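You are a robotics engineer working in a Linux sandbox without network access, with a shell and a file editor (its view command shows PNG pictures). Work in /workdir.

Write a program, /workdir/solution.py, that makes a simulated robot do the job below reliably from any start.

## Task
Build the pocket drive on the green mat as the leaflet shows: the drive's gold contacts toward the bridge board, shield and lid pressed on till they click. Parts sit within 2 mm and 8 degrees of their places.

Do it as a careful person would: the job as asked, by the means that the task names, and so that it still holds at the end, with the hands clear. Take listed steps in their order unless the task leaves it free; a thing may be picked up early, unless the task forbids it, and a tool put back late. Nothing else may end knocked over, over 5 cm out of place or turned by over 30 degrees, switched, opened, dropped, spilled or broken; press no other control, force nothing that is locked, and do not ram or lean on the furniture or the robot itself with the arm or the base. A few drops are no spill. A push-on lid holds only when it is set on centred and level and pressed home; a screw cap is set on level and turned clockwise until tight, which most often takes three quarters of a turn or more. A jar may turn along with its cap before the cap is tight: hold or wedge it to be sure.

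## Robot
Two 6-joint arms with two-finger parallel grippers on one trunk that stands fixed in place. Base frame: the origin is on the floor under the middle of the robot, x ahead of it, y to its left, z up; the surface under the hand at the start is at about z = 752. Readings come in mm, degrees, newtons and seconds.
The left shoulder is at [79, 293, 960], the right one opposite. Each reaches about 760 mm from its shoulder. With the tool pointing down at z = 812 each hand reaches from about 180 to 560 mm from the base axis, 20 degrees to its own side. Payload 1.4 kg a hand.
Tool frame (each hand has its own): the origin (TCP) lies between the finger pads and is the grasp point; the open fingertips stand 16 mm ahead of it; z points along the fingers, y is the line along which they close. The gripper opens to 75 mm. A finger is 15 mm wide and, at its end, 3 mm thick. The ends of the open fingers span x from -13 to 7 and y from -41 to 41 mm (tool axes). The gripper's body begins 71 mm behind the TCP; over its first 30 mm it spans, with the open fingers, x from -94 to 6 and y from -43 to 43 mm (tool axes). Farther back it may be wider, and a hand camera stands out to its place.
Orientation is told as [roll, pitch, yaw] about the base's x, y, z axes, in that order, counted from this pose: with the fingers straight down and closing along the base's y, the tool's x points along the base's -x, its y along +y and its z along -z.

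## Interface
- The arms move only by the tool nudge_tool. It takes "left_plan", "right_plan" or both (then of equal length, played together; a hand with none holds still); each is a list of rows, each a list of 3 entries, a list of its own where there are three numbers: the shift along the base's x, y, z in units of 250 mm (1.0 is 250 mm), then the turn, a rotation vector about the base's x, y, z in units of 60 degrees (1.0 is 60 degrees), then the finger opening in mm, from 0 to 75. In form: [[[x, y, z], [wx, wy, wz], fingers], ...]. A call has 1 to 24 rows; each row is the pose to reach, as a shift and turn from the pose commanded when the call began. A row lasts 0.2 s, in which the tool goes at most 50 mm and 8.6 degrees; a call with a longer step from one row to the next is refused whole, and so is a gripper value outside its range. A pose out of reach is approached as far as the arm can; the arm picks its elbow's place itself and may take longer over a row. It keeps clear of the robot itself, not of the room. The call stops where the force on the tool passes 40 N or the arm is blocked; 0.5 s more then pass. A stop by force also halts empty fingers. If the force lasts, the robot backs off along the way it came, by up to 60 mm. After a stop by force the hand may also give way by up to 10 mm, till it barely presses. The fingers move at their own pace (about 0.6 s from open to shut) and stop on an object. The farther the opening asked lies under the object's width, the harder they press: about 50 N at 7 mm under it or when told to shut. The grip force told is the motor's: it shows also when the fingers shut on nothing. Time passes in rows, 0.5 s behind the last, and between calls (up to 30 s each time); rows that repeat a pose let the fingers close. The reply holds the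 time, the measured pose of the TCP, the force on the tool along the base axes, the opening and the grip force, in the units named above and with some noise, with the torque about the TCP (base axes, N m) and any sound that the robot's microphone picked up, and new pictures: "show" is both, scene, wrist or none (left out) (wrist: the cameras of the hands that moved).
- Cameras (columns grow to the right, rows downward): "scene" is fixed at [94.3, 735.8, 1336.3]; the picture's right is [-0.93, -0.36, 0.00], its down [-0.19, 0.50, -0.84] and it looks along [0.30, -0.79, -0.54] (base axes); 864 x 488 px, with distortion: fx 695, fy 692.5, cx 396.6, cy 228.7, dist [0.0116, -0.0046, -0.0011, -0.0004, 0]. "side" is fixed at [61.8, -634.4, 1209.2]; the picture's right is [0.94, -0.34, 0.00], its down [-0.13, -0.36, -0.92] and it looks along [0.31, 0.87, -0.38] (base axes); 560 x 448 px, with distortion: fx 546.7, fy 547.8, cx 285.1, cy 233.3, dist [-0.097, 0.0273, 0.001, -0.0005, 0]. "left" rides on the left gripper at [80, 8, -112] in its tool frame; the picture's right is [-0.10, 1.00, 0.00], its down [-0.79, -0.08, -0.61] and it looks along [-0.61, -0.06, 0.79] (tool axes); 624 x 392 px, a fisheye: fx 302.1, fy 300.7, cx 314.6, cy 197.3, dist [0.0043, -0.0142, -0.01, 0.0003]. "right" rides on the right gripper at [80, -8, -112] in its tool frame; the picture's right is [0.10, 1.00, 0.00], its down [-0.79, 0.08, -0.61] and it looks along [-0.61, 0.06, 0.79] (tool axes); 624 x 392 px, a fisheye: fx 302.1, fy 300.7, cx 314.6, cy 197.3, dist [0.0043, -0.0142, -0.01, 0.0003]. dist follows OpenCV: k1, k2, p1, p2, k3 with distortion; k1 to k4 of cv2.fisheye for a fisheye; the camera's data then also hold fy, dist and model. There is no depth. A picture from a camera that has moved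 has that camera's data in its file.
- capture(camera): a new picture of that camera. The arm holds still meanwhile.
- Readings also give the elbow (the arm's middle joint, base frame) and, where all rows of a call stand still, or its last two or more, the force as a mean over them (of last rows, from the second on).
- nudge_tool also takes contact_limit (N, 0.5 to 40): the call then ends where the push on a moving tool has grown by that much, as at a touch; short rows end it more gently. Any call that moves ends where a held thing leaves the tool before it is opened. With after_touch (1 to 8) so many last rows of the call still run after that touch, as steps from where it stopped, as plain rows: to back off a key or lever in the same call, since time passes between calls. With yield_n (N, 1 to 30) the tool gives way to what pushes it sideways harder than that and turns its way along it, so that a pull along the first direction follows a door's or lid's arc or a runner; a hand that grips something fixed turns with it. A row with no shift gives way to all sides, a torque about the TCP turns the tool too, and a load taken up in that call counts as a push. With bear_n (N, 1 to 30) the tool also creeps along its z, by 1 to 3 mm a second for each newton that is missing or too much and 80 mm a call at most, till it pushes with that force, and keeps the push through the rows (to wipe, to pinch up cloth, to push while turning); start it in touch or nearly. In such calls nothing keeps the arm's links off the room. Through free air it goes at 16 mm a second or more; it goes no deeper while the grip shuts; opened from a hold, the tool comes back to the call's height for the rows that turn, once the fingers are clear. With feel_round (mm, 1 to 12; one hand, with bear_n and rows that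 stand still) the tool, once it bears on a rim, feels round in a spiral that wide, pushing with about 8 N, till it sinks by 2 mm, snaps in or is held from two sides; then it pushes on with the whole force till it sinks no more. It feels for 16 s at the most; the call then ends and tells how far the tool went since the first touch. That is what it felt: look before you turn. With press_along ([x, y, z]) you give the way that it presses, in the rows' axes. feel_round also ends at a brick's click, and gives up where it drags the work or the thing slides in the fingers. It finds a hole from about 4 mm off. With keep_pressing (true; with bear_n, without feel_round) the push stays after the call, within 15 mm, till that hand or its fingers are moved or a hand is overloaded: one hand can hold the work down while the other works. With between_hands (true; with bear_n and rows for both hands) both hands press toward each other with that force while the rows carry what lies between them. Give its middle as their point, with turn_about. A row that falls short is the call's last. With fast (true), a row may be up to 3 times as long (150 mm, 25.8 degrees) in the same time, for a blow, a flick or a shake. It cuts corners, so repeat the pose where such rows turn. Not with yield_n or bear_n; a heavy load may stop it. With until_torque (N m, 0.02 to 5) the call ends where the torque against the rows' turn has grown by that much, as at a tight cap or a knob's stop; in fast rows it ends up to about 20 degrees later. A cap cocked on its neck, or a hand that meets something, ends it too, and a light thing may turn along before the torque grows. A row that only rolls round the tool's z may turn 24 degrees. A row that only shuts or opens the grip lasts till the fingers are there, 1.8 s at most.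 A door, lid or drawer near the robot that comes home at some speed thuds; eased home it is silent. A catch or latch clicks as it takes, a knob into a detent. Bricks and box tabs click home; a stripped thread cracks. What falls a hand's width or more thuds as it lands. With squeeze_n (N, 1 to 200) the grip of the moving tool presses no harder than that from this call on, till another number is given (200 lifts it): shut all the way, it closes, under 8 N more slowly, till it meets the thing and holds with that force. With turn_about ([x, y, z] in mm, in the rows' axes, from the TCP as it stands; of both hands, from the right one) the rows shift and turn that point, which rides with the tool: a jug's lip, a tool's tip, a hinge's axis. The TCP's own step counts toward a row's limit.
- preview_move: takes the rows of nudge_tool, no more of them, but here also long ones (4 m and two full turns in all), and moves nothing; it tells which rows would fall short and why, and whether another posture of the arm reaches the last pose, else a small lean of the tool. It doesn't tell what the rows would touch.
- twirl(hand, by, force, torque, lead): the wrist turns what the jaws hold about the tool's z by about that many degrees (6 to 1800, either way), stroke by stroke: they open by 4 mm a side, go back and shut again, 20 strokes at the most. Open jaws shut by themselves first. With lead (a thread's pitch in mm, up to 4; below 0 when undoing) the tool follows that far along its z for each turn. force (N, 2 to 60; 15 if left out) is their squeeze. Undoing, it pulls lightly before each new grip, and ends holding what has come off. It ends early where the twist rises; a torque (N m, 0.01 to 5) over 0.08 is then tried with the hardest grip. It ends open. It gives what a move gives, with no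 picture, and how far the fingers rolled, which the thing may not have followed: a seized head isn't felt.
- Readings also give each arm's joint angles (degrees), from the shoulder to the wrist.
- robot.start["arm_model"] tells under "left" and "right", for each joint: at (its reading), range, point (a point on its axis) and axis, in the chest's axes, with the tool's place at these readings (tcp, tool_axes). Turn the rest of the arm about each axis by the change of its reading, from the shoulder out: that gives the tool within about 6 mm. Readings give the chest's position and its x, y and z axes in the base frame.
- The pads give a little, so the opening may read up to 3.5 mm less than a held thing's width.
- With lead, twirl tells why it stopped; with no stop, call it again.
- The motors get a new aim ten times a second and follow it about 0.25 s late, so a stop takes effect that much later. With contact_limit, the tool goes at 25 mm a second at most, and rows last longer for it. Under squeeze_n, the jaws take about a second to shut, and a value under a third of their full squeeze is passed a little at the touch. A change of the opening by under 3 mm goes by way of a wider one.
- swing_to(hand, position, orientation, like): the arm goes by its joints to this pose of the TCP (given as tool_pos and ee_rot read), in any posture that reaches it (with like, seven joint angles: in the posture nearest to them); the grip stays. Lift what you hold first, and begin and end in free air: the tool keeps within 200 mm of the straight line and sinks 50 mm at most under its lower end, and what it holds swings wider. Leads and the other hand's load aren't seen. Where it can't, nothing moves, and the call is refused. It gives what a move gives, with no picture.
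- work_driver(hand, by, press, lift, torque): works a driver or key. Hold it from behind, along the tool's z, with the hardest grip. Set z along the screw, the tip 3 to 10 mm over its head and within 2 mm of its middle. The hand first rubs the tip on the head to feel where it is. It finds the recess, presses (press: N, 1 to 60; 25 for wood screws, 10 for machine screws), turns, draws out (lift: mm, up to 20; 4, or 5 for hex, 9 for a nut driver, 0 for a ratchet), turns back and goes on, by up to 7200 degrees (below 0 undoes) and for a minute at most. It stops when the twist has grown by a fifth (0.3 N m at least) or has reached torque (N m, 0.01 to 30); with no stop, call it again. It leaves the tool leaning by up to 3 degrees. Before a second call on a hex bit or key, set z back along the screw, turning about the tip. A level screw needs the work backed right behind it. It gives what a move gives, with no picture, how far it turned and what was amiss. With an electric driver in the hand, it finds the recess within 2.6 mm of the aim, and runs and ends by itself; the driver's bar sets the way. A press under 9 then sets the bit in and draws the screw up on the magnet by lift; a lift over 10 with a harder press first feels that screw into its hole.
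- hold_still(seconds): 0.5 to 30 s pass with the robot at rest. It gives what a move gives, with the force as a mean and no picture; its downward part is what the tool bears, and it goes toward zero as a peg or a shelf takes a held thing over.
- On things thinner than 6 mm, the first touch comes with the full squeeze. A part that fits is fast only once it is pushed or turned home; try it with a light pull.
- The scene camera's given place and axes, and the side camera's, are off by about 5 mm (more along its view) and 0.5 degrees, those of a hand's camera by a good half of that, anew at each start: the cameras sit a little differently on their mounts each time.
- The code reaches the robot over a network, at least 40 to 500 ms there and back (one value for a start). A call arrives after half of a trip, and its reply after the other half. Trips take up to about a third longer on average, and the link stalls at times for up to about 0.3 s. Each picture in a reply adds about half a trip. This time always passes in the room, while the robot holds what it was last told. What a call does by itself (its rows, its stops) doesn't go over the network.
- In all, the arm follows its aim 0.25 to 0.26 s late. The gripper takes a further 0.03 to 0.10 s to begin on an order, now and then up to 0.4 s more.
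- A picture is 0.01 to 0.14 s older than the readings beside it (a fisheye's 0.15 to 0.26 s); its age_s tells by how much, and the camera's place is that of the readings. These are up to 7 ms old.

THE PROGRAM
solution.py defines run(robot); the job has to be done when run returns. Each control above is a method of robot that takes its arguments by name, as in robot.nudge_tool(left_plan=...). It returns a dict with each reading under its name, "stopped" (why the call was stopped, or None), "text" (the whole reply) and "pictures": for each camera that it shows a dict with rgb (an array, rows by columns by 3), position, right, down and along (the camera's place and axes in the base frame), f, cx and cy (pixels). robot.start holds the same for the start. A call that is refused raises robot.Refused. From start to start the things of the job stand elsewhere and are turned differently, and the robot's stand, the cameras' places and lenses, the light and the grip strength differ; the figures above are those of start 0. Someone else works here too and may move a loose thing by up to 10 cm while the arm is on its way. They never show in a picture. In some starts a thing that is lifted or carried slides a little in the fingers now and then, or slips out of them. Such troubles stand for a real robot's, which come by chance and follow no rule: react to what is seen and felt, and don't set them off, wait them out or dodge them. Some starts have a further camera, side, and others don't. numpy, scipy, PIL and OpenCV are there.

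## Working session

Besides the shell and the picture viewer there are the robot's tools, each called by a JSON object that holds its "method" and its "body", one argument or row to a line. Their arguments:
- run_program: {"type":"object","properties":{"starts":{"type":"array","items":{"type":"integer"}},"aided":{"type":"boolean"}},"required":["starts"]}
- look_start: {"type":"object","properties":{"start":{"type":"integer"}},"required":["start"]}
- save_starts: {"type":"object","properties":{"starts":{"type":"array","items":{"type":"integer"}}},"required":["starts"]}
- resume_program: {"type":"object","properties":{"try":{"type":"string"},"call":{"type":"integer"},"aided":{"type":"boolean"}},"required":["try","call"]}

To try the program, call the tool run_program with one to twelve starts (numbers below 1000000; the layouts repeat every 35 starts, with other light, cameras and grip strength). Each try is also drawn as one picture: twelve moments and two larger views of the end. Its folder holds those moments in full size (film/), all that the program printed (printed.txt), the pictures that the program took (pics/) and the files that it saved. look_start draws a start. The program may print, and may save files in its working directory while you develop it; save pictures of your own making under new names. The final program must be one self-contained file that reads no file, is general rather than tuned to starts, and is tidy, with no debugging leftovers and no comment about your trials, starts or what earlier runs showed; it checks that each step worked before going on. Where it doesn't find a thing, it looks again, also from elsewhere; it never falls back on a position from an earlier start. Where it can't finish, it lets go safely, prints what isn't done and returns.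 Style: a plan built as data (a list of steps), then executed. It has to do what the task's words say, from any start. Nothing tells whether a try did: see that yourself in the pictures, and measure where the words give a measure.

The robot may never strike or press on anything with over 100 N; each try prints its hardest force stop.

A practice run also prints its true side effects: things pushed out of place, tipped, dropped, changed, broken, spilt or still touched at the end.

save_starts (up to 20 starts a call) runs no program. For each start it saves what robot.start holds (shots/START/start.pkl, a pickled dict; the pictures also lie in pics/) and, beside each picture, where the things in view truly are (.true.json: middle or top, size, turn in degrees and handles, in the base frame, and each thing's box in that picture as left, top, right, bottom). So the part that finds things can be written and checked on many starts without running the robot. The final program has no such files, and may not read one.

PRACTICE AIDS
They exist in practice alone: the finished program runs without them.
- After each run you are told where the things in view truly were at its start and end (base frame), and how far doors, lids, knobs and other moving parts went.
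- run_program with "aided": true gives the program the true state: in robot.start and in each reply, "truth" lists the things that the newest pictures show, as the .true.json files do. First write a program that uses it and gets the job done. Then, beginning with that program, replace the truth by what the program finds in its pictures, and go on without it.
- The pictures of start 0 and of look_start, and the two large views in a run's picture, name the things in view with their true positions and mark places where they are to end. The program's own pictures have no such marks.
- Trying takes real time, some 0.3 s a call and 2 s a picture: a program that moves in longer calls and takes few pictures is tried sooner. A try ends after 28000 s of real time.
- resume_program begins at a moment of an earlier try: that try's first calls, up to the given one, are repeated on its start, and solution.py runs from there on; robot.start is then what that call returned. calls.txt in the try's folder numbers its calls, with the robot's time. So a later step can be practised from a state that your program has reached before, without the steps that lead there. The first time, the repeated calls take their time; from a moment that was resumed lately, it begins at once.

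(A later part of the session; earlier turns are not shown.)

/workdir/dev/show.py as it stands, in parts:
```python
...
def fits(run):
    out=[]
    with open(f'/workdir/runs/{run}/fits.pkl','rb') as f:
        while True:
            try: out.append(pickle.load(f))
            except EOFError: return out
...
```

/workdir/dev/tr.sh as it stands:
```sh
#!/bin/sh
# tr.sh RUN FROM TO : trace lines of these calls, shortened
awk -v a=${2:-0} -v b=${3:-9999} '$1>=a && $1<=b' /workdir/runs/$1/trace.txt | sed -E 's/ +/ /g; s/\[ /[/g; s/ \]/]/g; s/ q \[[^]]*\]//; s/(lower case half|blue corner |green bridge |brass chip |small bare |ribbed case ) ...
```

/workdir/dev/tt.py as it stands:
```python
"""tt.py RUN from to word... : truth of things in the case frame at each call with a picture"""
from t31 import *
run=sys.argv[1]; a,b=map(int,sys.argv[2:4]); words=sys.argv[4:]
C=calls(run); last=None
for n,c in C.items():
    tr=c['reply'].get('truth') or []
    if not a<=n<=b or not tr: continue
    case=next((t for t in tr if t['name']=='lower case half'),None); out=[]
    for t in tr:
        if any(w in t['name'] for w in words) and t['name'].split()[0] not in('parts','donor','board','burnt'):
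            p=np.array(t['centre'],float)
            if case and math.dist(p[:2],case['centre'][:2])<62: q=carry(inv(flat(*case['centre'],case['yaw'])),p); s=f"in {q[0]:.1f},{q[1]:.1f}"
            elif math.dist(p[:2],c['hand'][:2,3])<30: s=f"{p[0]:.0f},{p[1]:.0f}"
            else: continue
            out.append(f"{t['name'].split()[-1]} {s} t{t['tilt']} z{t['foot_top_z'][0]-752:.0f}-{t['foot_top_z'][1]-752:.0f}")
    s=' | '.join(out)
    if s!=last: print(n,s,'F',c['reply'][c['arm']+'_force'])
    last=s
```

View /workdir/start0/pics/000_scene.png

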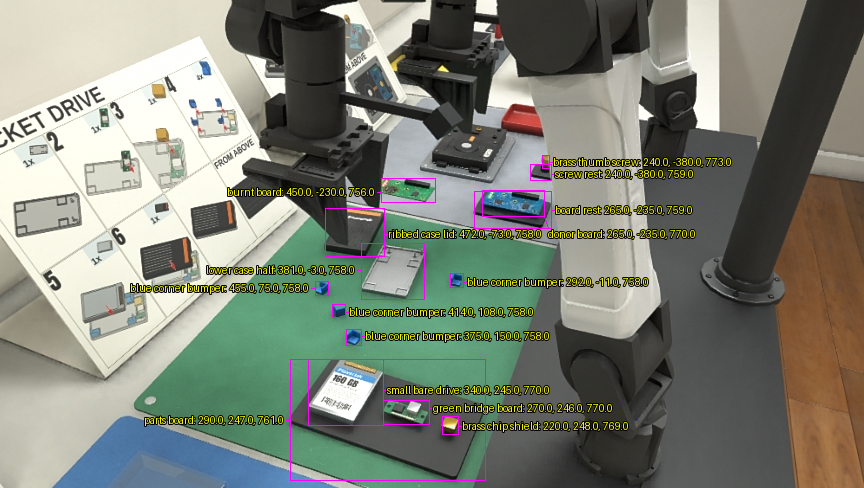

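```bash
cd /workdir && grep -n "=====" runs/017_start5/trace.txt; n=$(grep "===== lid" runs/017_start5/trace.txt | cut -d' ' -f1); V='^[0-9]+ (update|identify|tips)' dev/tr.sh 017_start5 $n 9999 | head -70; cat shots/5/pics/*scene.true.json | head -c 2500
```

```text
1:0 ===== find the parts
74:14 ===== put the case within reach
98:28 ===== bridge board onto its pins
135:44 ===== shield over the chip
177:62 ===== bumper 1 into its pocket
222:77 ===== bumper 2 into its pocket
257:91 ===== bumper 3 into its pocket
295:108 ===== bumper 4 into its pocket
346:131 ===== drive between the bumpers
395:148 ===== lid on
451:172 ===== hands clear
148 . l 450.10 [348.6 -66.4 775.6 -60.1] miss [0.2 0.9 -2.5] F [2.1 -3.1 -0.2] w 75.20 0.10 PIC 
148 fitted drive [0.12 -0.39 0.01 -0.18 0.12 -0.13] 0.38 1.00
148 truth half 328,-59 y119 t0 z0 | drive in -10.8,-0.9 y0 t0 z6
148 result drive [0.12 -0.39 0.01 -0.18 0.12 -0.13]
148 ===== lid on
148 move right lid [0. 0. 4. 0. 0. 0.] [343.96 -57.82 758.07 0. 0. 119.87] 0.70 True
149 . l 455.00 [347.4 -66.3 785.7 -60.2] miss [0.1 0.9 -3.] F [0.7 -1. -1.1] w 75.20 0.00 
150 . l 458.70 [314.2 393. 948.5 -2.9] miss [0.8 -0. -0.8] F [2.7 0.4 0.7] w 75.20 0.00 
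151 . r 464.30 [443.6 -160.4 806.5 109.3] miss [0.6 -1.4 0.9] F [-0.1 0.5 1.] w 75.10 0.10 
152 . r 465.80 [443.8 -160.2 776.7 109.2] miss [0.8 -1.2 0.3] F [-1. -0.7 0.7] w 75.10 0.00 PIC 
152 pick lid [443.22 -157.49 751.94 0. 0. 109.2] moved 1.78 0.14 doubt 0.37
152 truth lid 426,-162 y109 t0 z0
153 . r 467.40 [444.9 -157.5 777.2 108.9] miss [0.8 -1.2 0.2] F [0.1 -0.8 1.2] w 75.10 0.10 
154 . r 469.40 [443.5 -157. 756.1 109.4] miss [0.8 -0.2 1.] F [1.1 0.2 0.3] w 75.10 0.10 
155 . r 470.70 [443. -157.6 755. 109.4] miss [0.3 -0.8 -0.1] F [-0.5 -0.7 0.2] w 63.60 29.90 
155 gripped [0.37 -0.43 0.13 -0.06 -0.29 0.21] 63.60
156 . r 472.00 [442.6 -158. 766.1 109.4] miss [-0.1 -1.1 -2.9] F [-0.5 0.1 -0.9] w 63.60 29.60 PIC 
156 held lid [-0.16 -0.21 1.69 -0.54 -0.1 -0.41] 0.35 0.88
157 . r 475.70 [332.3 -38.5 774.7 120.5] miss [0.4 -0.6 1.1] F [0.3 -1.3 0.9] w 63.60 29.20 PIC 
157 held lid [0.04 -0.17 1.35 -0.5 -0.29 -0.35] 0.46 0.89
158 . r 479.80 [332.2 -38.7 774.4 120.4] miss [0.7 -1.5 0.5] F [0. -0.9 0.7] w 63.60 29.80 PIC 
159 . r 483.50 [343. -56.8 772. 120.5] miss [0.5 -1.1 0.6] F [-0.3 -1.8 1.3] w 63.60 30.00 PIC 
159 held lid [0.02 -0.18 1.31 -0.55 -0.44 -0.47] 0.33 0.88
159 not measured case (0.26 0.06 False)
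159 hover [0.33 0.34 11.29 -0.17 0.29 -0.1]
160 . r 487.00 [342.4 -55.7 764.8 120.6] miss [-0.1 -0.1 1.4] F [0.9 -0.5 3.5] w 63.60 29.50 PIC 
160 held lid [0.07 -0.18 1.22 -0.58 -0.49 -0.47] 0.31 0.88
160 not measured case (0.19 0.06 False)
160 landed lid 0 [1.39 0.2 3.93 0.13 -0.29 -0.08] pressing 0.50
160 truth half 328,-59 y119 t0 z0 | lid in 0.9,-0.5 y1 t1 z9
161 . r 489.60 [342.5 -56. 762.8 120.7] miss [0.1 -0.6 4.3] F [-1.6 -1.7 9.5] w 63.60 29.50 PIC 
161 held lid [0.31 -0.2 1.14 -0.4 -1.38 -0.44] 0.35 0.88
161 not measured case (0.32 0.05 True)
161 deeper [1.26 0.27 1.83 0.4 -0.95 -0.03] pressing 3.40
161 truth half 328,-59 y120 t0 z0 | lid in 0.9,-0.5 y0 t2 z6
162 . r 491.80 [342.8 -56.6 761.8 120.7] miss [0.5 -1.3 6.5] F [-1.6 -0.1 14.1] w 63.60 29.50 PIC 
162 held lid [0.41 -0.18 0.98 -0.4 -1.51 -0.46] 0.39 0.88
162 not measured case (0.50 0.04 True)
162 deeper [0.55 0.31 0.65 0.38 -0.77 -0.04] pressing 5.63
162 truth half 329,-59 y119 t0 z0 | lid in 0.0,0.0 y1 t1 z6
163 . r 494.30 [343.2 -56.4 756.9 120.7] miss [0.9 -1.2 1.5] F [-0.4 1. 1.] w 69.60 0.00 
164 . r 495.50 [342.7 -57.5 769.8 120.7] miss [0.4 -2.2 -2.1] F [0.2 -0.8 -1.1] w 69.60 0.00 
165 . r 497.70 [342.8 -57.2 774.1 120.6] miss [0.6 -1.9 -1.8] F [-0.7 0.5 -0.9] w 74.70 0.00 PIC 
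165 fitted lid [0.09 0. -0. -0.36 -0.01 0.01] 0.41 1.00
165 truth half 329,-59 y119 t0 z0 | lid in -0.9,0.5 y1 t3 z6
165 result lid [0.09 0. -0. -0.36 -0.01 0.01]
166 . r 503.60 [338.4 -59.4 770.8 121.2] miss [-0.1 -0.6 -0.8] F [0.7 0.6 0.3] w 0.10 28.80 
167 . r 505.90 [341.1 -60.9 767.8 121.2] miss [1. -0.5 2.8] F [-0.1 0.1 4.5] w 0.10 29.00 
168 . r 506.90 [341.2 -61.2 766.7 121.2] miss [1.2 -0.9 4.6] F [-1. -0.2 11.] w 0.10 28.10 
169 . r 507.80 [341.5 -62.3 765.9 121.2] miss [1.5 -2. 6.7] F [-2.2 0.5 13.9] w 0.10 28.30 
170 . r 508.60 [341.5 -62.7 765.4 121.2] miss [1.5 -2.4 9.2] F [-2. 3.2 25.9] w 0.10 28.00 
171 . r 509.60 [341.8 -63. 764.3 121.1] miss [1.8 -2.7 11.1] F [-3.7 2.5 28.5] w 0.10 28.50 
172 . r 510.70 [340.6 -62.6 775.9 121.] miss [0.5 -2.3 -1.3] F [-0.9 -0.1 -0.9] w 0.10 29.40 
172 TROUBLE the lid did not click
172 ===== hands clear
173 . r 511.80 [340.4 -62.5 787.1 121.] miss [0.2 -2.3 -2.] F [0.7 0.3 -1.1] w 0.10 28.40 
174 . r 516.50 [312.7 -385.3 944.6 -0.7] miss [1. 0.2 -0.6] F [1.8 -0.4 0.6] w 0.10 29.10 
{"time_s": 0.0, "things": [{"name": "lower case half", "centre": [537.0, -4.0, 758.0], "size": [110.0, 64.0, 12.0], "yaw": 147.0, "tilt": 0, "foot_top_z": [752.0, 764.0], "box": [312, 242, 391, 308]}, {"name": "blue corner bumper", "centre": [357.0, 44.0, 758.0], "size": [13.0, 13.0, 12.0], "yaw": 73.0, "tilt": 0, "foot_top_z": [752.0, 764.0], "box": [450, 342, 466, 355]}, {"name": "blue corner bumper", "centre": [529.0, 249.0, 758.0], "size": [13.0, 13.0, 12.0], "yaw": -59.0, "tilt": 0, "foot_top_z": [752.0, 764.0], "box": [225, 403, 240, 420]}, {"name": "blue corner bumper", "centre": [556.0, -95.0, 758.0], "size": [13.0, 13.0, 12.0], "yaw": -84.0, "tilt": 0, "foot_top_z": [752.0, 764.0], "box": [367, 223, 379, 236]}, {"name": "blue corner bumper",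 "centre": [419.0, 30.0, 758.0], "size": [13.0, 13.0, 12.0], "yaw": -22.0, "tilt": 0, "foot_top_z": [752.0, 764.0], "box": [410, 312, 424, 329]}, {"name": "green bridge board", "centre": [471.0, 142.0, 770.0], "size": [19.0, 46.0, 9.0], "yaw": -89.0, "tilt": 0, "foot_top_z": [766.0, 775.0], "box": [311, 348, 352, 374]}, {"name": "small bare drive", "centre": [541.0, 144.0, 770.0], "size": [78.0, 54.0, 8.0], "yaw": -89.0, "tilt": 0, "foot_top_z": [766.0, 774.0], "box": [242, 306, 318, 370]}, {"name": "brass chip shield", "centre": [421.0, 141.0, 769.0], "size": [14.0, 14.0, 7.0], "yaw": -89.0, "tilt": 0, "foot_top_z": [766.0, 772.0], "box": [361, 368, 377, 384]}, {"name": "ribbed case lid", "centre": [426.0, -162.0, 758.0], "size": [110.0, 64.0, 12.0], "yaw": 109.0, "tilt": 0, "foot_top_z": [752.0, 764.0], "box": [480, 225, 497, 264]}, {"name": "brass thumb screw", "centre": [340.0, -430.0, 773.0], "size": [18.0, 18.0, 24.0], "yaw": -90.0, "tilt": 0, "foot_top_z": [761.0, 785.0], "box": [588, 143, 600, 156]}, {"name": "screw rest", "centre": [340.0, -430.0, 759.0], "size": [44.0, 44.0, 14.0], "yaw": -90.0, "tilt": 0, "foot_top_z": [752.0, 766.0], "box": [583, 151, 607, 161]}, {"name": "donor board", "centre": [365.0, -285.0, 770.0], "size": [50.0, 92.0, 9.0], "yaw": -90.0, "tilt": 0, "foot_top_z": [766.0, 775.0], "box": [531, 183, 582, 215]}, {"name": "board rest", "centre": [365.0, -285.0, 759.0], "size": [76.0, 112.0, 14.0], "yaw": -90.0, "tilt": 0, "foot_top_z": [752.0, 766.0], "box": [527, 197, 588, 229]}, {"name": "scrap tray", "centre": [390.0, -627.0, 763.0], "size": [100.0, 140.0, 22.0], "yaw": -90.0, "tilt": 0, "foot_top_z": [752.0, 774.0], "box": [553, 75, 642, 123]}, {"name": "parts board", "centre": 
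```

```bash
cd /workdir/dev && python tt.py 017_start5 28 175 bridge lid shield | cut -c1-200 | (head -14; echo ...; tail -16); cat t31.py | head -40
```

```text
28  F [0.4, -0.7, 1.0]
31 board 471,142 t0 z14-23 F [-0.5, -0.5, 0.9]
34 board 471,141 t1 z14-23 F [-0.9, 0.9, 1.7]
35 board 470,141 t1 z23-32 F [0.4, -0.2, -0.7]
36 board in -7.5,-4.9 t1 z25-34 F [-1.7, 1.5, 0.2]
37 board in -8.1,0.0 t1 z16-25 F [0.5, -0.3, 1.3]
38 board in -11.3,-1.6 t0 z2-11 F [-2.0, 1.0, 4.6]
40 board in 42.0,-1.2 t0 z12-21 F [-0.3, 0.5, 0.1]
41 board in 42.5,-0.3 t1 z4-13 F [0.4, 0.5, 2.4]
42 board in 41.7,0.2 t14 z3-16 F [0.3, 1.2, -0.1]
43 board in 42.5,-0.3 t0 z4-13 F [0.4, 0.5, -0.6]
45 board in 42.5,-0.3 t0 z4-13 | shield 421,141 t0 z14-20 F [3.1, -1.0, -0.5]
49 board in 42.5,-0.3 t0 z4-13 | shield 421,141 t2 z14-21 F [3.1, -0.5, 3.4]
50 board in 42.5,-0.3 t0 z4-13 | shield 420,141 t2 z24-31 F [0.1, -0.1, -1.1]
...
 44.9,6.6 t39 z5-19 | lid in 0.0,0.0 t2 z6-22 F [-2.0, 3.2, 25.9]
171 board in 45.5,0.3 t39 z1-20 | shield in 45.4,7.5 t39 z4-18 | lid in 0.5,0.8 t3 z5-22 F [-3.7, 2.5, 28.5]
172 board in 45.5,0.3 t33 z2-20 | shield in 44.6,8.0 t33 z5-19 | lid in 0.5,0.8 t2 z6-23 F [-0.9, -0.1, -0.9]
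from show import *
def calls(run):
    out={}
    with open(f'/workdir/runs/{run}/calls.pkl','rb') as f:
        while True:
            try: c=pickle.load(f); out[c['call']]=c
            except EOFError: return out
def masked_view(run,f,held=True):
    v=picture(run,f['call'])
    m=Shape(finger_blocks(f['width'],body=True)).cover(v,f['tips'],2); m[275:]=True
    if held and f['held']:
        k=next(k for k in COUNTS if k.name==f['held']); m|=k.shape.cover(v,f['tips']@f['in_hand'],3)
    return v.masked(m)
FITTINGS=Shape(CASE.shape.blocks[2:]); INSIDE=Shape([decal('floor',rect(-50,50,-27,27),FLOOR)])
def evidence(view,T):
    view=view.masked(~INSIDE.cover(view,T))
    fs=[refine(view,FITTINGS,T@flat(0,0,0,a),spread(.7,.7,.7,.3,.3,.5),reach=1,steps=3) for a in (0,180)]
    return fs
if __name__=='__main__':
  for run in ('013_start0','013_start2','013_start31','014_start0','014_start2','014_start31'):
    C=calls(run); n=0
    for f in fits(run):
        if f['tag'] in('measure case','hunt case') and f['T'] is not None and len(f['blocks'])==len(CASE.shape.blocks) and f['misfit']<0.5 and not(run.startswith('013') and f['call']>18):
            tr=[t for t in C[f['call']]['reply'].get('truth',[]) if t['name']=='lower case half']
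            if not tr: continue
            ok=abs(wrap(yaw_of(f['camera']@f['T'])-tr[0]['yaw']))<90
            t=time.time(); fs=evidence(masked_view(run,f),f['T'])
            if not ok: fs=fs[::-1]
            print(run,f['call'],'ok' if ok else 'FLIP',int(norm(f['T'][:3,3])),[x and (round(x.misfit,2),int(x.explained/1000),round(x.seen,2)) for x in fs],round(time.time()-t,2))
```

```bash
cd /workdir/dev && S=3 BOX='(100,0,520,290)' C=2 python show.py 017_start5 158p 159p 160p 162p 165p 148p; ls ../runs/017_start5 ../runs/017_start5/film
```

```text
../runs/017_start5:
calls.pkl
calls.txt
film
film.png
fits.pkl
pics
printed.txt
solution.py
trace.txt

../runs/017_start5/film:
00_0s.png
01_32s.png
02_58s.png
03_91s.png
04_114s.png
05_154s.png
06_185s.png
07_235s.png
08_282s.png
09_353s.png
10_417s.png
11_517s.png
```

View /workdir/view/s1.png

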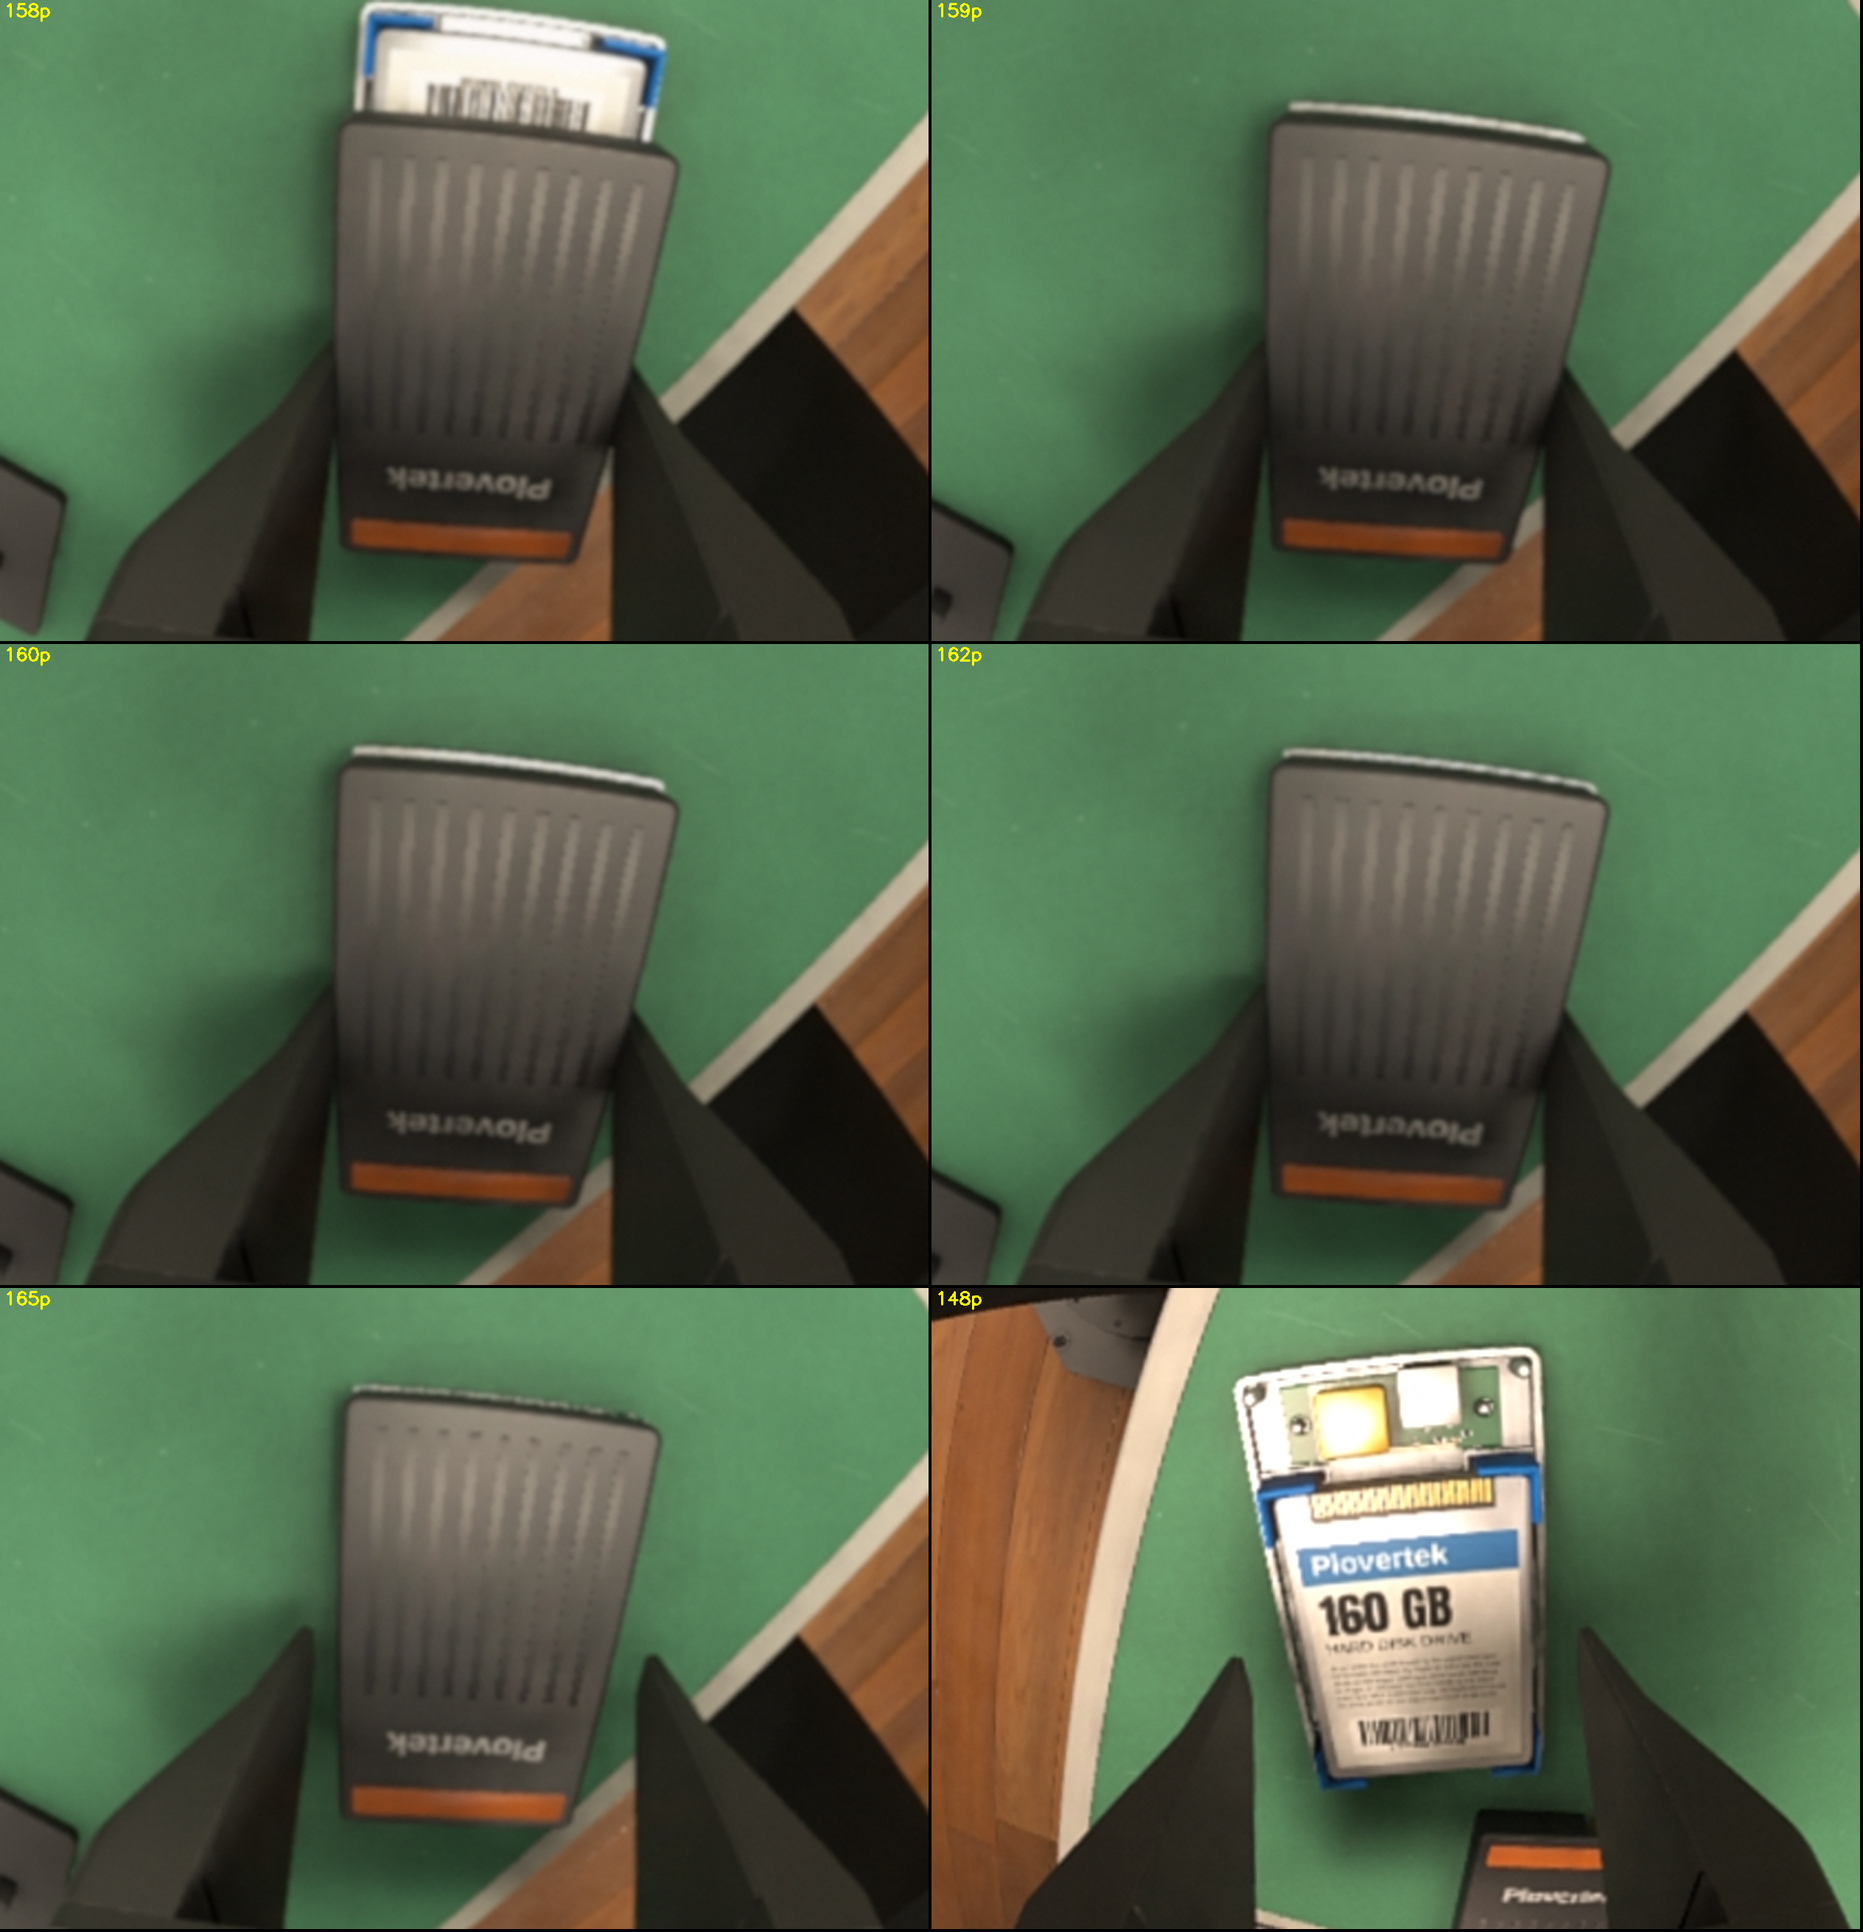

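```bash
cd /workdir/dev && python tt.py 017_start5 28 175 bridge lid shield | cut -c1-200 | tail -n +14 | awk 'NR<12 || $1>=140'
```

```text
50 board in 42.5,-0.3 t0 z4-13 | shield 420,141 t2 z24-31 F [0.1, -0.1, -1.1]
51 board in 42.5,-0.3 t0 z4-13 | shield in -10.1,-3.4 t2 z27-34 F [-1.0, 2.0, 0.5]
52 board in 42.5,-0.3 t0 z4-13 | shield in -10.8,-0.7 t2 z15-22 F [-0.6, 0.7, 1.6]
53 board in 42.5,-0.3 t0 z4-13 | shield in -10.3,0.2 t1 z2-9 F [-0.3, -0.5, 6.1]
54 board in 42.5,-0.3 t0 z4-13 | shield in 41.2,7.4 t1 z12-18 F [-0.4, 0.0, 1.5]
55 board in 42.5,-0.3 t1 z4-13 | shield in 41.2,7.4 t1 z6-13 F [-0.5, -1.0, 4.2]
56 board in 43.0,0.6 t0 z4-13 | shield in 41.7,8.2 t0 z6-13 F [-1.9, 2.4, 1.4]
60 board in 43.0,0.6 t1 z4-13 | shield in 41.7,8.2 t1 z6-13 F [-2.2, 1.9, 7.9]
61 board in 43.0,0.6 t0 z4-13 | shield in 41.7,8.2 t0 z6-13 F [1.2, -3.4, -1.0]
69 board in 43.0,0.6 t0 z4-13 | shield in 41.7,8.2 t0 z6-12 F [-1.8, 1.0, 6.6]
71 board in 43.0,0.6 t0 z4-13 | shield in 41.7,8.2 t0 z6-13 F [-2.0, 3.5, 5.8]
143 board in 42.1,-0.4 t0 z4-13 | shield in 42.0,7.6 t0 z6-12 F [1.1, -1.1, 0.1]
144 board in 42.1,-0.4 t0 z4-13 | shield in 42.0,7.6 t0 z6-13 F [-2.5, 2.1, 3.3]
151 board in 42.1,-0.4 t0 z4-13 | shield in 42.0,7.6 t0 z6-13 | lid 426,-162 t0 z0-12 F [-0.1, 0.5, 1.0]
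155 board in 42.1,-0.4 t0 z4-13 | shield in 42.0,7.6 t0 z6-13 | lid 427,-161 t0 z0-12 F [-0.5, -0.7, 0.2]
156 board in 42.1,-0.4 t0 z4-13 | shield in 42.0,7.6 t0 z6-13 | lid 426,-162 t0 z11-23 F [-0.5, 0.1, -0.9]
157 board in 42.1,-0.4 t0 z4-13 | shield in 42.0,7.6 t0 z6-13 | lid in 18.0,1.5 t0 z18-31 F [0.3, -1.3, 0.9]
158 board in 42.1,-0.4 t0 z4-13 | shield in 42.0,7.6 t0 z6-13 | lid in 22.0,0.4 t0 z19-32 F [0.0, -0.9, 0.7]
159 board in 42.1,-0.4 t0 z4-13 | shield in 42.0,7.6 t0 z6-13 | lid in -0.5,-0.9 t0 z17-29 F [-0.3, -1.8, 1.3]
160 board in 43.4,-0.1 t18 z2-17 | shield in 43.3,8.0 t18 z5-16 | lid in 0.9,-0.5 t1 z9-22 F [0.9, -0.5, 3.5]
161 board in 43.4,-0.8 t26 z1-18 | shield in 43.4,7.2 t26 z4-17 | lid in 0.9,-0.5 t2 z6-21 F [-1.6, -1.7, 9.5]
162 board in 44.8,0.3 t37 z1-20 | shield in 44.7,8.4 t37 z4-18 | lid in 0.0,0.0 t1 z6-21 F [-1.6, -0.1, 14.1]
163 board in 43.9,0.8 t19 z2-17 | shield in 43.8,8.9 t19 z5-16 | lid in -0.9,0.5 t3 z6-23 F [-0.4, 1.0, 1.0]
166 board in 44.1,-0.0 t20 z2-17 | shield in 43.2,7.7 t20 z5-16 | lid in 0.0,0.0 t2 z6-23 F [0.7, 0.6, 0.3]
167 board in 44.1,-0.0 t24 z2-18 | shield in 44.0,7.2 t24 z5-16 | lid in 0.0,0.0 t3 z6-23 F [-0.1, 0.1, 4.5]
168 board in 44.9,-0.6 t31 z1-19 | shield in 44.0,7.2 t31 z4-18 | lid in 0.0,0.0 t2 z6-22 F [-1.0, -0.2, 11.0]
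169 board in 44.9,-0.6 t39 z1-20 | shield in 44.9,6.6 t39 z4-19 | lid in 0.0,0.0 t2 z6-22 F [-2.2, 0.5, 13.9]
170 board in 44.9,-0.6 t39 z1-20 | shield in 44.9,6.6 t39 z5-19 | lid in 0.0,0.0 t2 z6-22 F [-2.0, 3.2, 25.9]
171 board in 45.5,0.3 t39 z1-20 | shield in 45.4,7.5 t39 z4-18 | lid in 0.5,0.8 t3 z5-22 F [-3.7, 2.5, 28.5]
172 board in 45.5,0.3 t33 z2-20 | shield in 44.6,8.0 t33 z5-19 | lid in 0.5,0.8 t2 z6-23 F [-0.9, -0.1, -0.9]
```

```bash
cd /workdir && grep -H -A2 "left the tool" runs/*/trace.txt | sed -E 's/ +/ /g; s/ q \[[^]]*\]//' | cut -c1-210 | head -30; V='^[0-9]+ +(\.|tips|update)' dev/tr.sh 017_start2 0 60 | head -50
```

```text
runs/014_start0/trace.txt:80 . l 223.80 [343.3 76.1 780.1 -84.2] miss [-0.3 3.1 5.8] F [ 0.1 -0.5 -1.2] w 0.10 5.30 PIC stopped in row 10 (left hand): the held thing left the tool; the commanded pose is now the
--
runs/015_start1/trace.txt:86 . r 256.50 [371.7 -42.4 766. -58.3] miss [-0.1 -0.6 9.6] F [0.7 0.2 3.3] w 0.00 0.30 PIC stopped in row 7 (right hand): the held thing left the tool; the commanded pose is now the m
runs/015_start1/trace.txt:86 TROUBLE the right arm stopped: stopped in row 7 (right hand): the held thing left the tool; the commanded pose is now the measured one
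runs/015_start1/trace.txt-86 truth bumper in -11.8,3.6 y0 t0 z2 | bumper in -46.3,22.0 y91 t12 z2 | bumper 440,-260 y-41 t0 z0 | bumper 506,-9 y-105 t0 z0
runs/015_start1/trace.txt-86 move right bumper [ 0. 3. 6.4 0. 0. 90. ] [ 352.58 -78.22 754.34 -0. -0. -148.59] 0.64 True
--
runs/015_start3/trace.txt:48 . l 170.60 [374.8 -19.8 784.4 56.8] miss [ 4.5 18.4 12.8] F [ 2.6 -2.4 -1. ] w 0.10 0.00 PIC stopped in row 10 (left hand): the held thing left the tool; the commanded pose is now t
runs/015_start3/trace.txt:48 TROUBLE the left arm stopped: stopped in row 10 (left hand): the held thing left the tool; the commanded pose is now the measured one
runs/015_start3/trace.txt-48 truth shield 350,126 y-68 t0 z6
runs/015_start3/trace.txt-49 . l 173.30 [395.4 2.4 808.5 59.6] miss [ 1. -0.2 4. ] F [0.9 0.7 0.2] w 74.70 0.10 PIC 
0 ===== find the parts
2 identify case 321.00 -53.00 ((0.34 15010 -140) (0.42 13819 40))
2 board end (0.62 1.00)
4 identify bumper 314.00 46.00 ((0.28 1110 -107) (0.28 1105 -107))
4 identify bridge board 442.00 -98.00 ()
4 identify bridge board 444.00 -82.00 ()
4 identify bridge board 430.00 -88.00 ((0.52 883 20))
5 identify lid 456.00 31.00 ((0.16 12748 -103))
5 identify bumper 500.00 -70.00 ((0.24 1881 22) (0.24 1884 22) (0.24 1883 22) (0.24 1890 22))
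8 identify drive 414.00 172.00 ((0.23 43545 -77))
15 identify bumper 216.00 46.00 ((0.29 1118 175) (0.29 1118 175) (0.29 1114 175) (0.29 1115 175))
15 identify chip shield 268.00 160.00 ((0.32 5112 12) (0.32 5108 12) (0.33 5035 102))
44 TROUBLE no bumper was found
```

```bash
cd /workdir/dev && cat > t50.py <<'E'
from t31 import *
import collections
S=collections.defaultdict(list)
for run in sorted(os.listdir('../runs')):
    if run[:3]<'015' or not os.path.exists(f'../runs/{run}/fits.pkl'): continue
    for f in fits(run):
        if f['misfit'] is not None: S[f['tag']].append(f['misfit'])
for k in sorted(S): print(k.ljust(24),len(S[k]),np.percentile(S[k],[0,25,50,75,90,100]))
E
python t50.py; grep -h -E "^[0-9]+ (landed|touch|result|deeper)" ../runs/017_start[45]/trace.txt | sed -E 's/ +/ /g' | cut -c1-100 | head -70
```

```text
fitted bridge board      7 [0.31 0.36 0.43 0.44 0.47 0.51]
fitted bumper            17 [0.45 0.48 0.55 0.61 0.64 0.74]
fitted chip shield       12 [0.71 0.73 0.75 0.78 0.81 0.81]
fitted drive             2 [0.38 0.39 0.4  0.41 0.42 0.43]
fitted lid               1 [0.41 0.41 0.41 0.41 0.41 0.41]
held bridge board        25 [0.26 0.34 0.35 0.38 0.43 0.44]
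held bumper              71 [0.21 0.29 0.34 0.39 0.44 0.67]
held case                10 [0.25 0.3  0.32 0.38 0.51 0.52]
held chip shield         24 [0.3  0.34 0.38 0.41 0.47 0.56]
held drive               16 [0.21 0.39 0.44 0.46 0.47 0.51]
held lid                 8 [0.27 0.3  0.34 0.36 0.41 0.46]
hunt bridge board        11 [0.17 0.2  0.22 0.25 0.42 0.52]
hunt bumper              34 [0.18 0.25 0.28 0.35 0.41 0.55]
hunt case                10 [0.2  0.24 0.25 0.27 0.34 0.34]
hunt chip shield         11 [0.24 0.26 0.27 0.33 0.35 0.47]
hunt drive               11 [0.2  0.21 0.22 0.23 0.23 0.45]
hunt lid                 11 [0.15 0.18 0.23 0.3  0.36 0.41]
measure bridge board     10 [0.23 0.25 0.26 0.29 0.34 0.6 ]
measure bumper           26 [0.22 0.3  0.34 0.41 0.48 0.88]
measure case             261 [0.18 0.26 0.29 0.33 0.35 0.7 ]
measure chip shield      9 [0.25 0.33 0.34 0.36 0.37 0.4 ]
measure drive            31 [0.19 0.22 0.25 0.26 0.29 0.34]
measure lid              22 [0.16 0.22 0.26 0.35 0.41 1.01]
41 touch [ 0.28 -0.06 -1.25 -0.06 0.02 0.08] pressing 3.07
43 landed bridge board 0 [ 0.16 -0.56 0.26 -0.08 -0.14 -0.12] pressing 0.29
46 result bridge board [ 0.36 -0.18 0. 0.04 0.07 -0.41]
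55 touch [-1.2 -0.19 0.81 0.27 0.08 0.03] pressing 3.11
57 landed chip shield 0 [ 0.15 0.14 0.11 -0.12 0.01 0.04] pressing 2.13
72 touch [-0.9 -0.73 -1.31 -0.4 0.16 0.15] pressing 3.09
74 landed bumper 0 [-1.09 -0.66 2.03 -0.29 0.27 -0.09] pressing 3.58
75 landed bumper 1 [ 0.16 0.59 -0.39 -0. -0.06 0. ] pressing 2.41
78 result bumper [ 0.07 0.37 -0. 0.08 -0.02 0.98]
88 touch [ 0.52 -0.18 -2.26 0.07 -0.17 -0.06] pressing 2.78
90 landed bumper 0 [ 0.45 0.06 0. 0.18 -0.11 0.01] pressing 2.38
93 result bumper [ 0.61 0.18 -0. 0.04 -0.04 0.63]
102 touch [ 0.21 0.64 -3.32 -0.19 -0.19 0.28] pressing 3.43
104 landed bumper 0 [ 1.09 1.78 3.32 -0.05 0.02 -0.12] pressing 4.93
105 landed bumper 1 [-0.26 0.58 0.19 -0.17 -0.04 -0.03] pressing 3.03
108 result bumper [-0.15 0.53 0. 0.03 0.02 1.11]
140 touch [-0.8 -1.62 -1.16 -0.48 0.17 0.07] pressing 3.36
142 landed bumper 0 [ 0.18 0.69 0.37 -0.23 0.11 0.14] pressing 3.04
145 result bumper [ 0.24 0.92 0. -0.04 0.03 -0.45]
154 landed drive 0 [-0.54 0.54 5.94 0.61 0.07 0.03] pressing 1.22
155 deeper [-0.73 0.45 0.28 0.36 -0.02 0.24] pressing 0.92
158 result drive [-0.14 0.21 -0. 0.08 -0.49 0.39]
39 touch [-0.36 -0.5 -2.23 -0.4 0.08 0.17] pressing 2.52
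41 landed bridge board 0 [-0.05 -0.54 0.44 0.01 0.24 -0.1 ] pressing 0.55
44 result bridge board [ 0.39 0.14 -0. -0.02 -0.01 -0.27]
53 touch [ 0.15 -0.7 0.12 0.14 0.02 0.15] pressing 3.32
55 landed chip shield 0 [ 0.12 0.25 -0.29 0.15 0.27 -0. ] pressing 1.79
62 result chip shield [-0.15 -0.13 0. -0.02 -0. 0.27]
69 touch [ 0.8 0.39 -0.41 0.02 0.11 -0.04] pressing 2.87
71 landed bumper 0 [-0.07 0.48 1.07 0.12 0.36 -0.28] pressing 2.74
72 landed bumper 1 [-1.56 -0.17 1.38 -0.06 0.19 0.12] pressing 4.05
73 landed bumper 2 [-0.26 -0.1 1.07 -0.03 0.24 0.11] pressing 3.24
74 landed bumper 3 [ 0.34 0.27 0.16 0.01 0.56 -0.08] pressing 2.42
77 result bumper [ 0.71 -0.11 0. -0.05 0.01 1.09]
86 touch [ 0.32 -0.18 0.76 0.18 -0.23 -0.23] pressing 3.66
88 landed bumper 0 [-0.04 0.48 -0.35 -0.34 0.08 0.04] pressing 1.66
91 result bumper [ 0.17 0.11 -0. 0.1 0.02 -0.8 ]
103 touch [-0.02 0.02 -3.46 0.22 0.11 0.18] pressing 3.38
105 landed bumper 0 [-0.1 0.09 0.68 0.09 0.23 -0.14] pressing 2.42
108 result bumper [ 0.28 -0.5 -0. 0.06 -0.08 -1.23]
126 touch [ 0.27 0.38 -4.35 0.23 0.37 0.27] pressing 2.52
128 landed bumper 0 [ 0.43 0.21 0.69 -0.15 0.15 -0.18] pressing 3.04
131 result bumper [ 0.33 0.13 -0. 0.09 -0.07 -0.9 ]
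142 landed drive 0 [-2.59 -2.18 9.61 -0.35 1.66 0.35] pressing 5.25
143 landed drive 1 [-0.01 -0.18 4.62 -0.08 -0.83 0.12] pressing 0.61
144 deeper [ 0.22 -0.83 0.91 -0.66 -0.48 0.32] pressing 1.61
145 deeper [ 0.17 -0.76 0.38 -0.55 0.38 0.18] pressing 3.43
148 result drive [ 0.12 -0.39 0.01 -0.18 0.12 -0.13]
160 landed lid 0 [ 1.39 0.2 3.93 0.13 -0.29 -0.08] pressing 0.50
161 deeper [ 1.26 0.27 1.83 0.4 -0.95 -0.03] pressing 3.40
162 deeper [ 0.55 0.31 0.65 0.38 -0.77 -0.04] pressing 5.63
165 result lid [ 0.09 0. -0. -0.36 -0.01 0.01]
```

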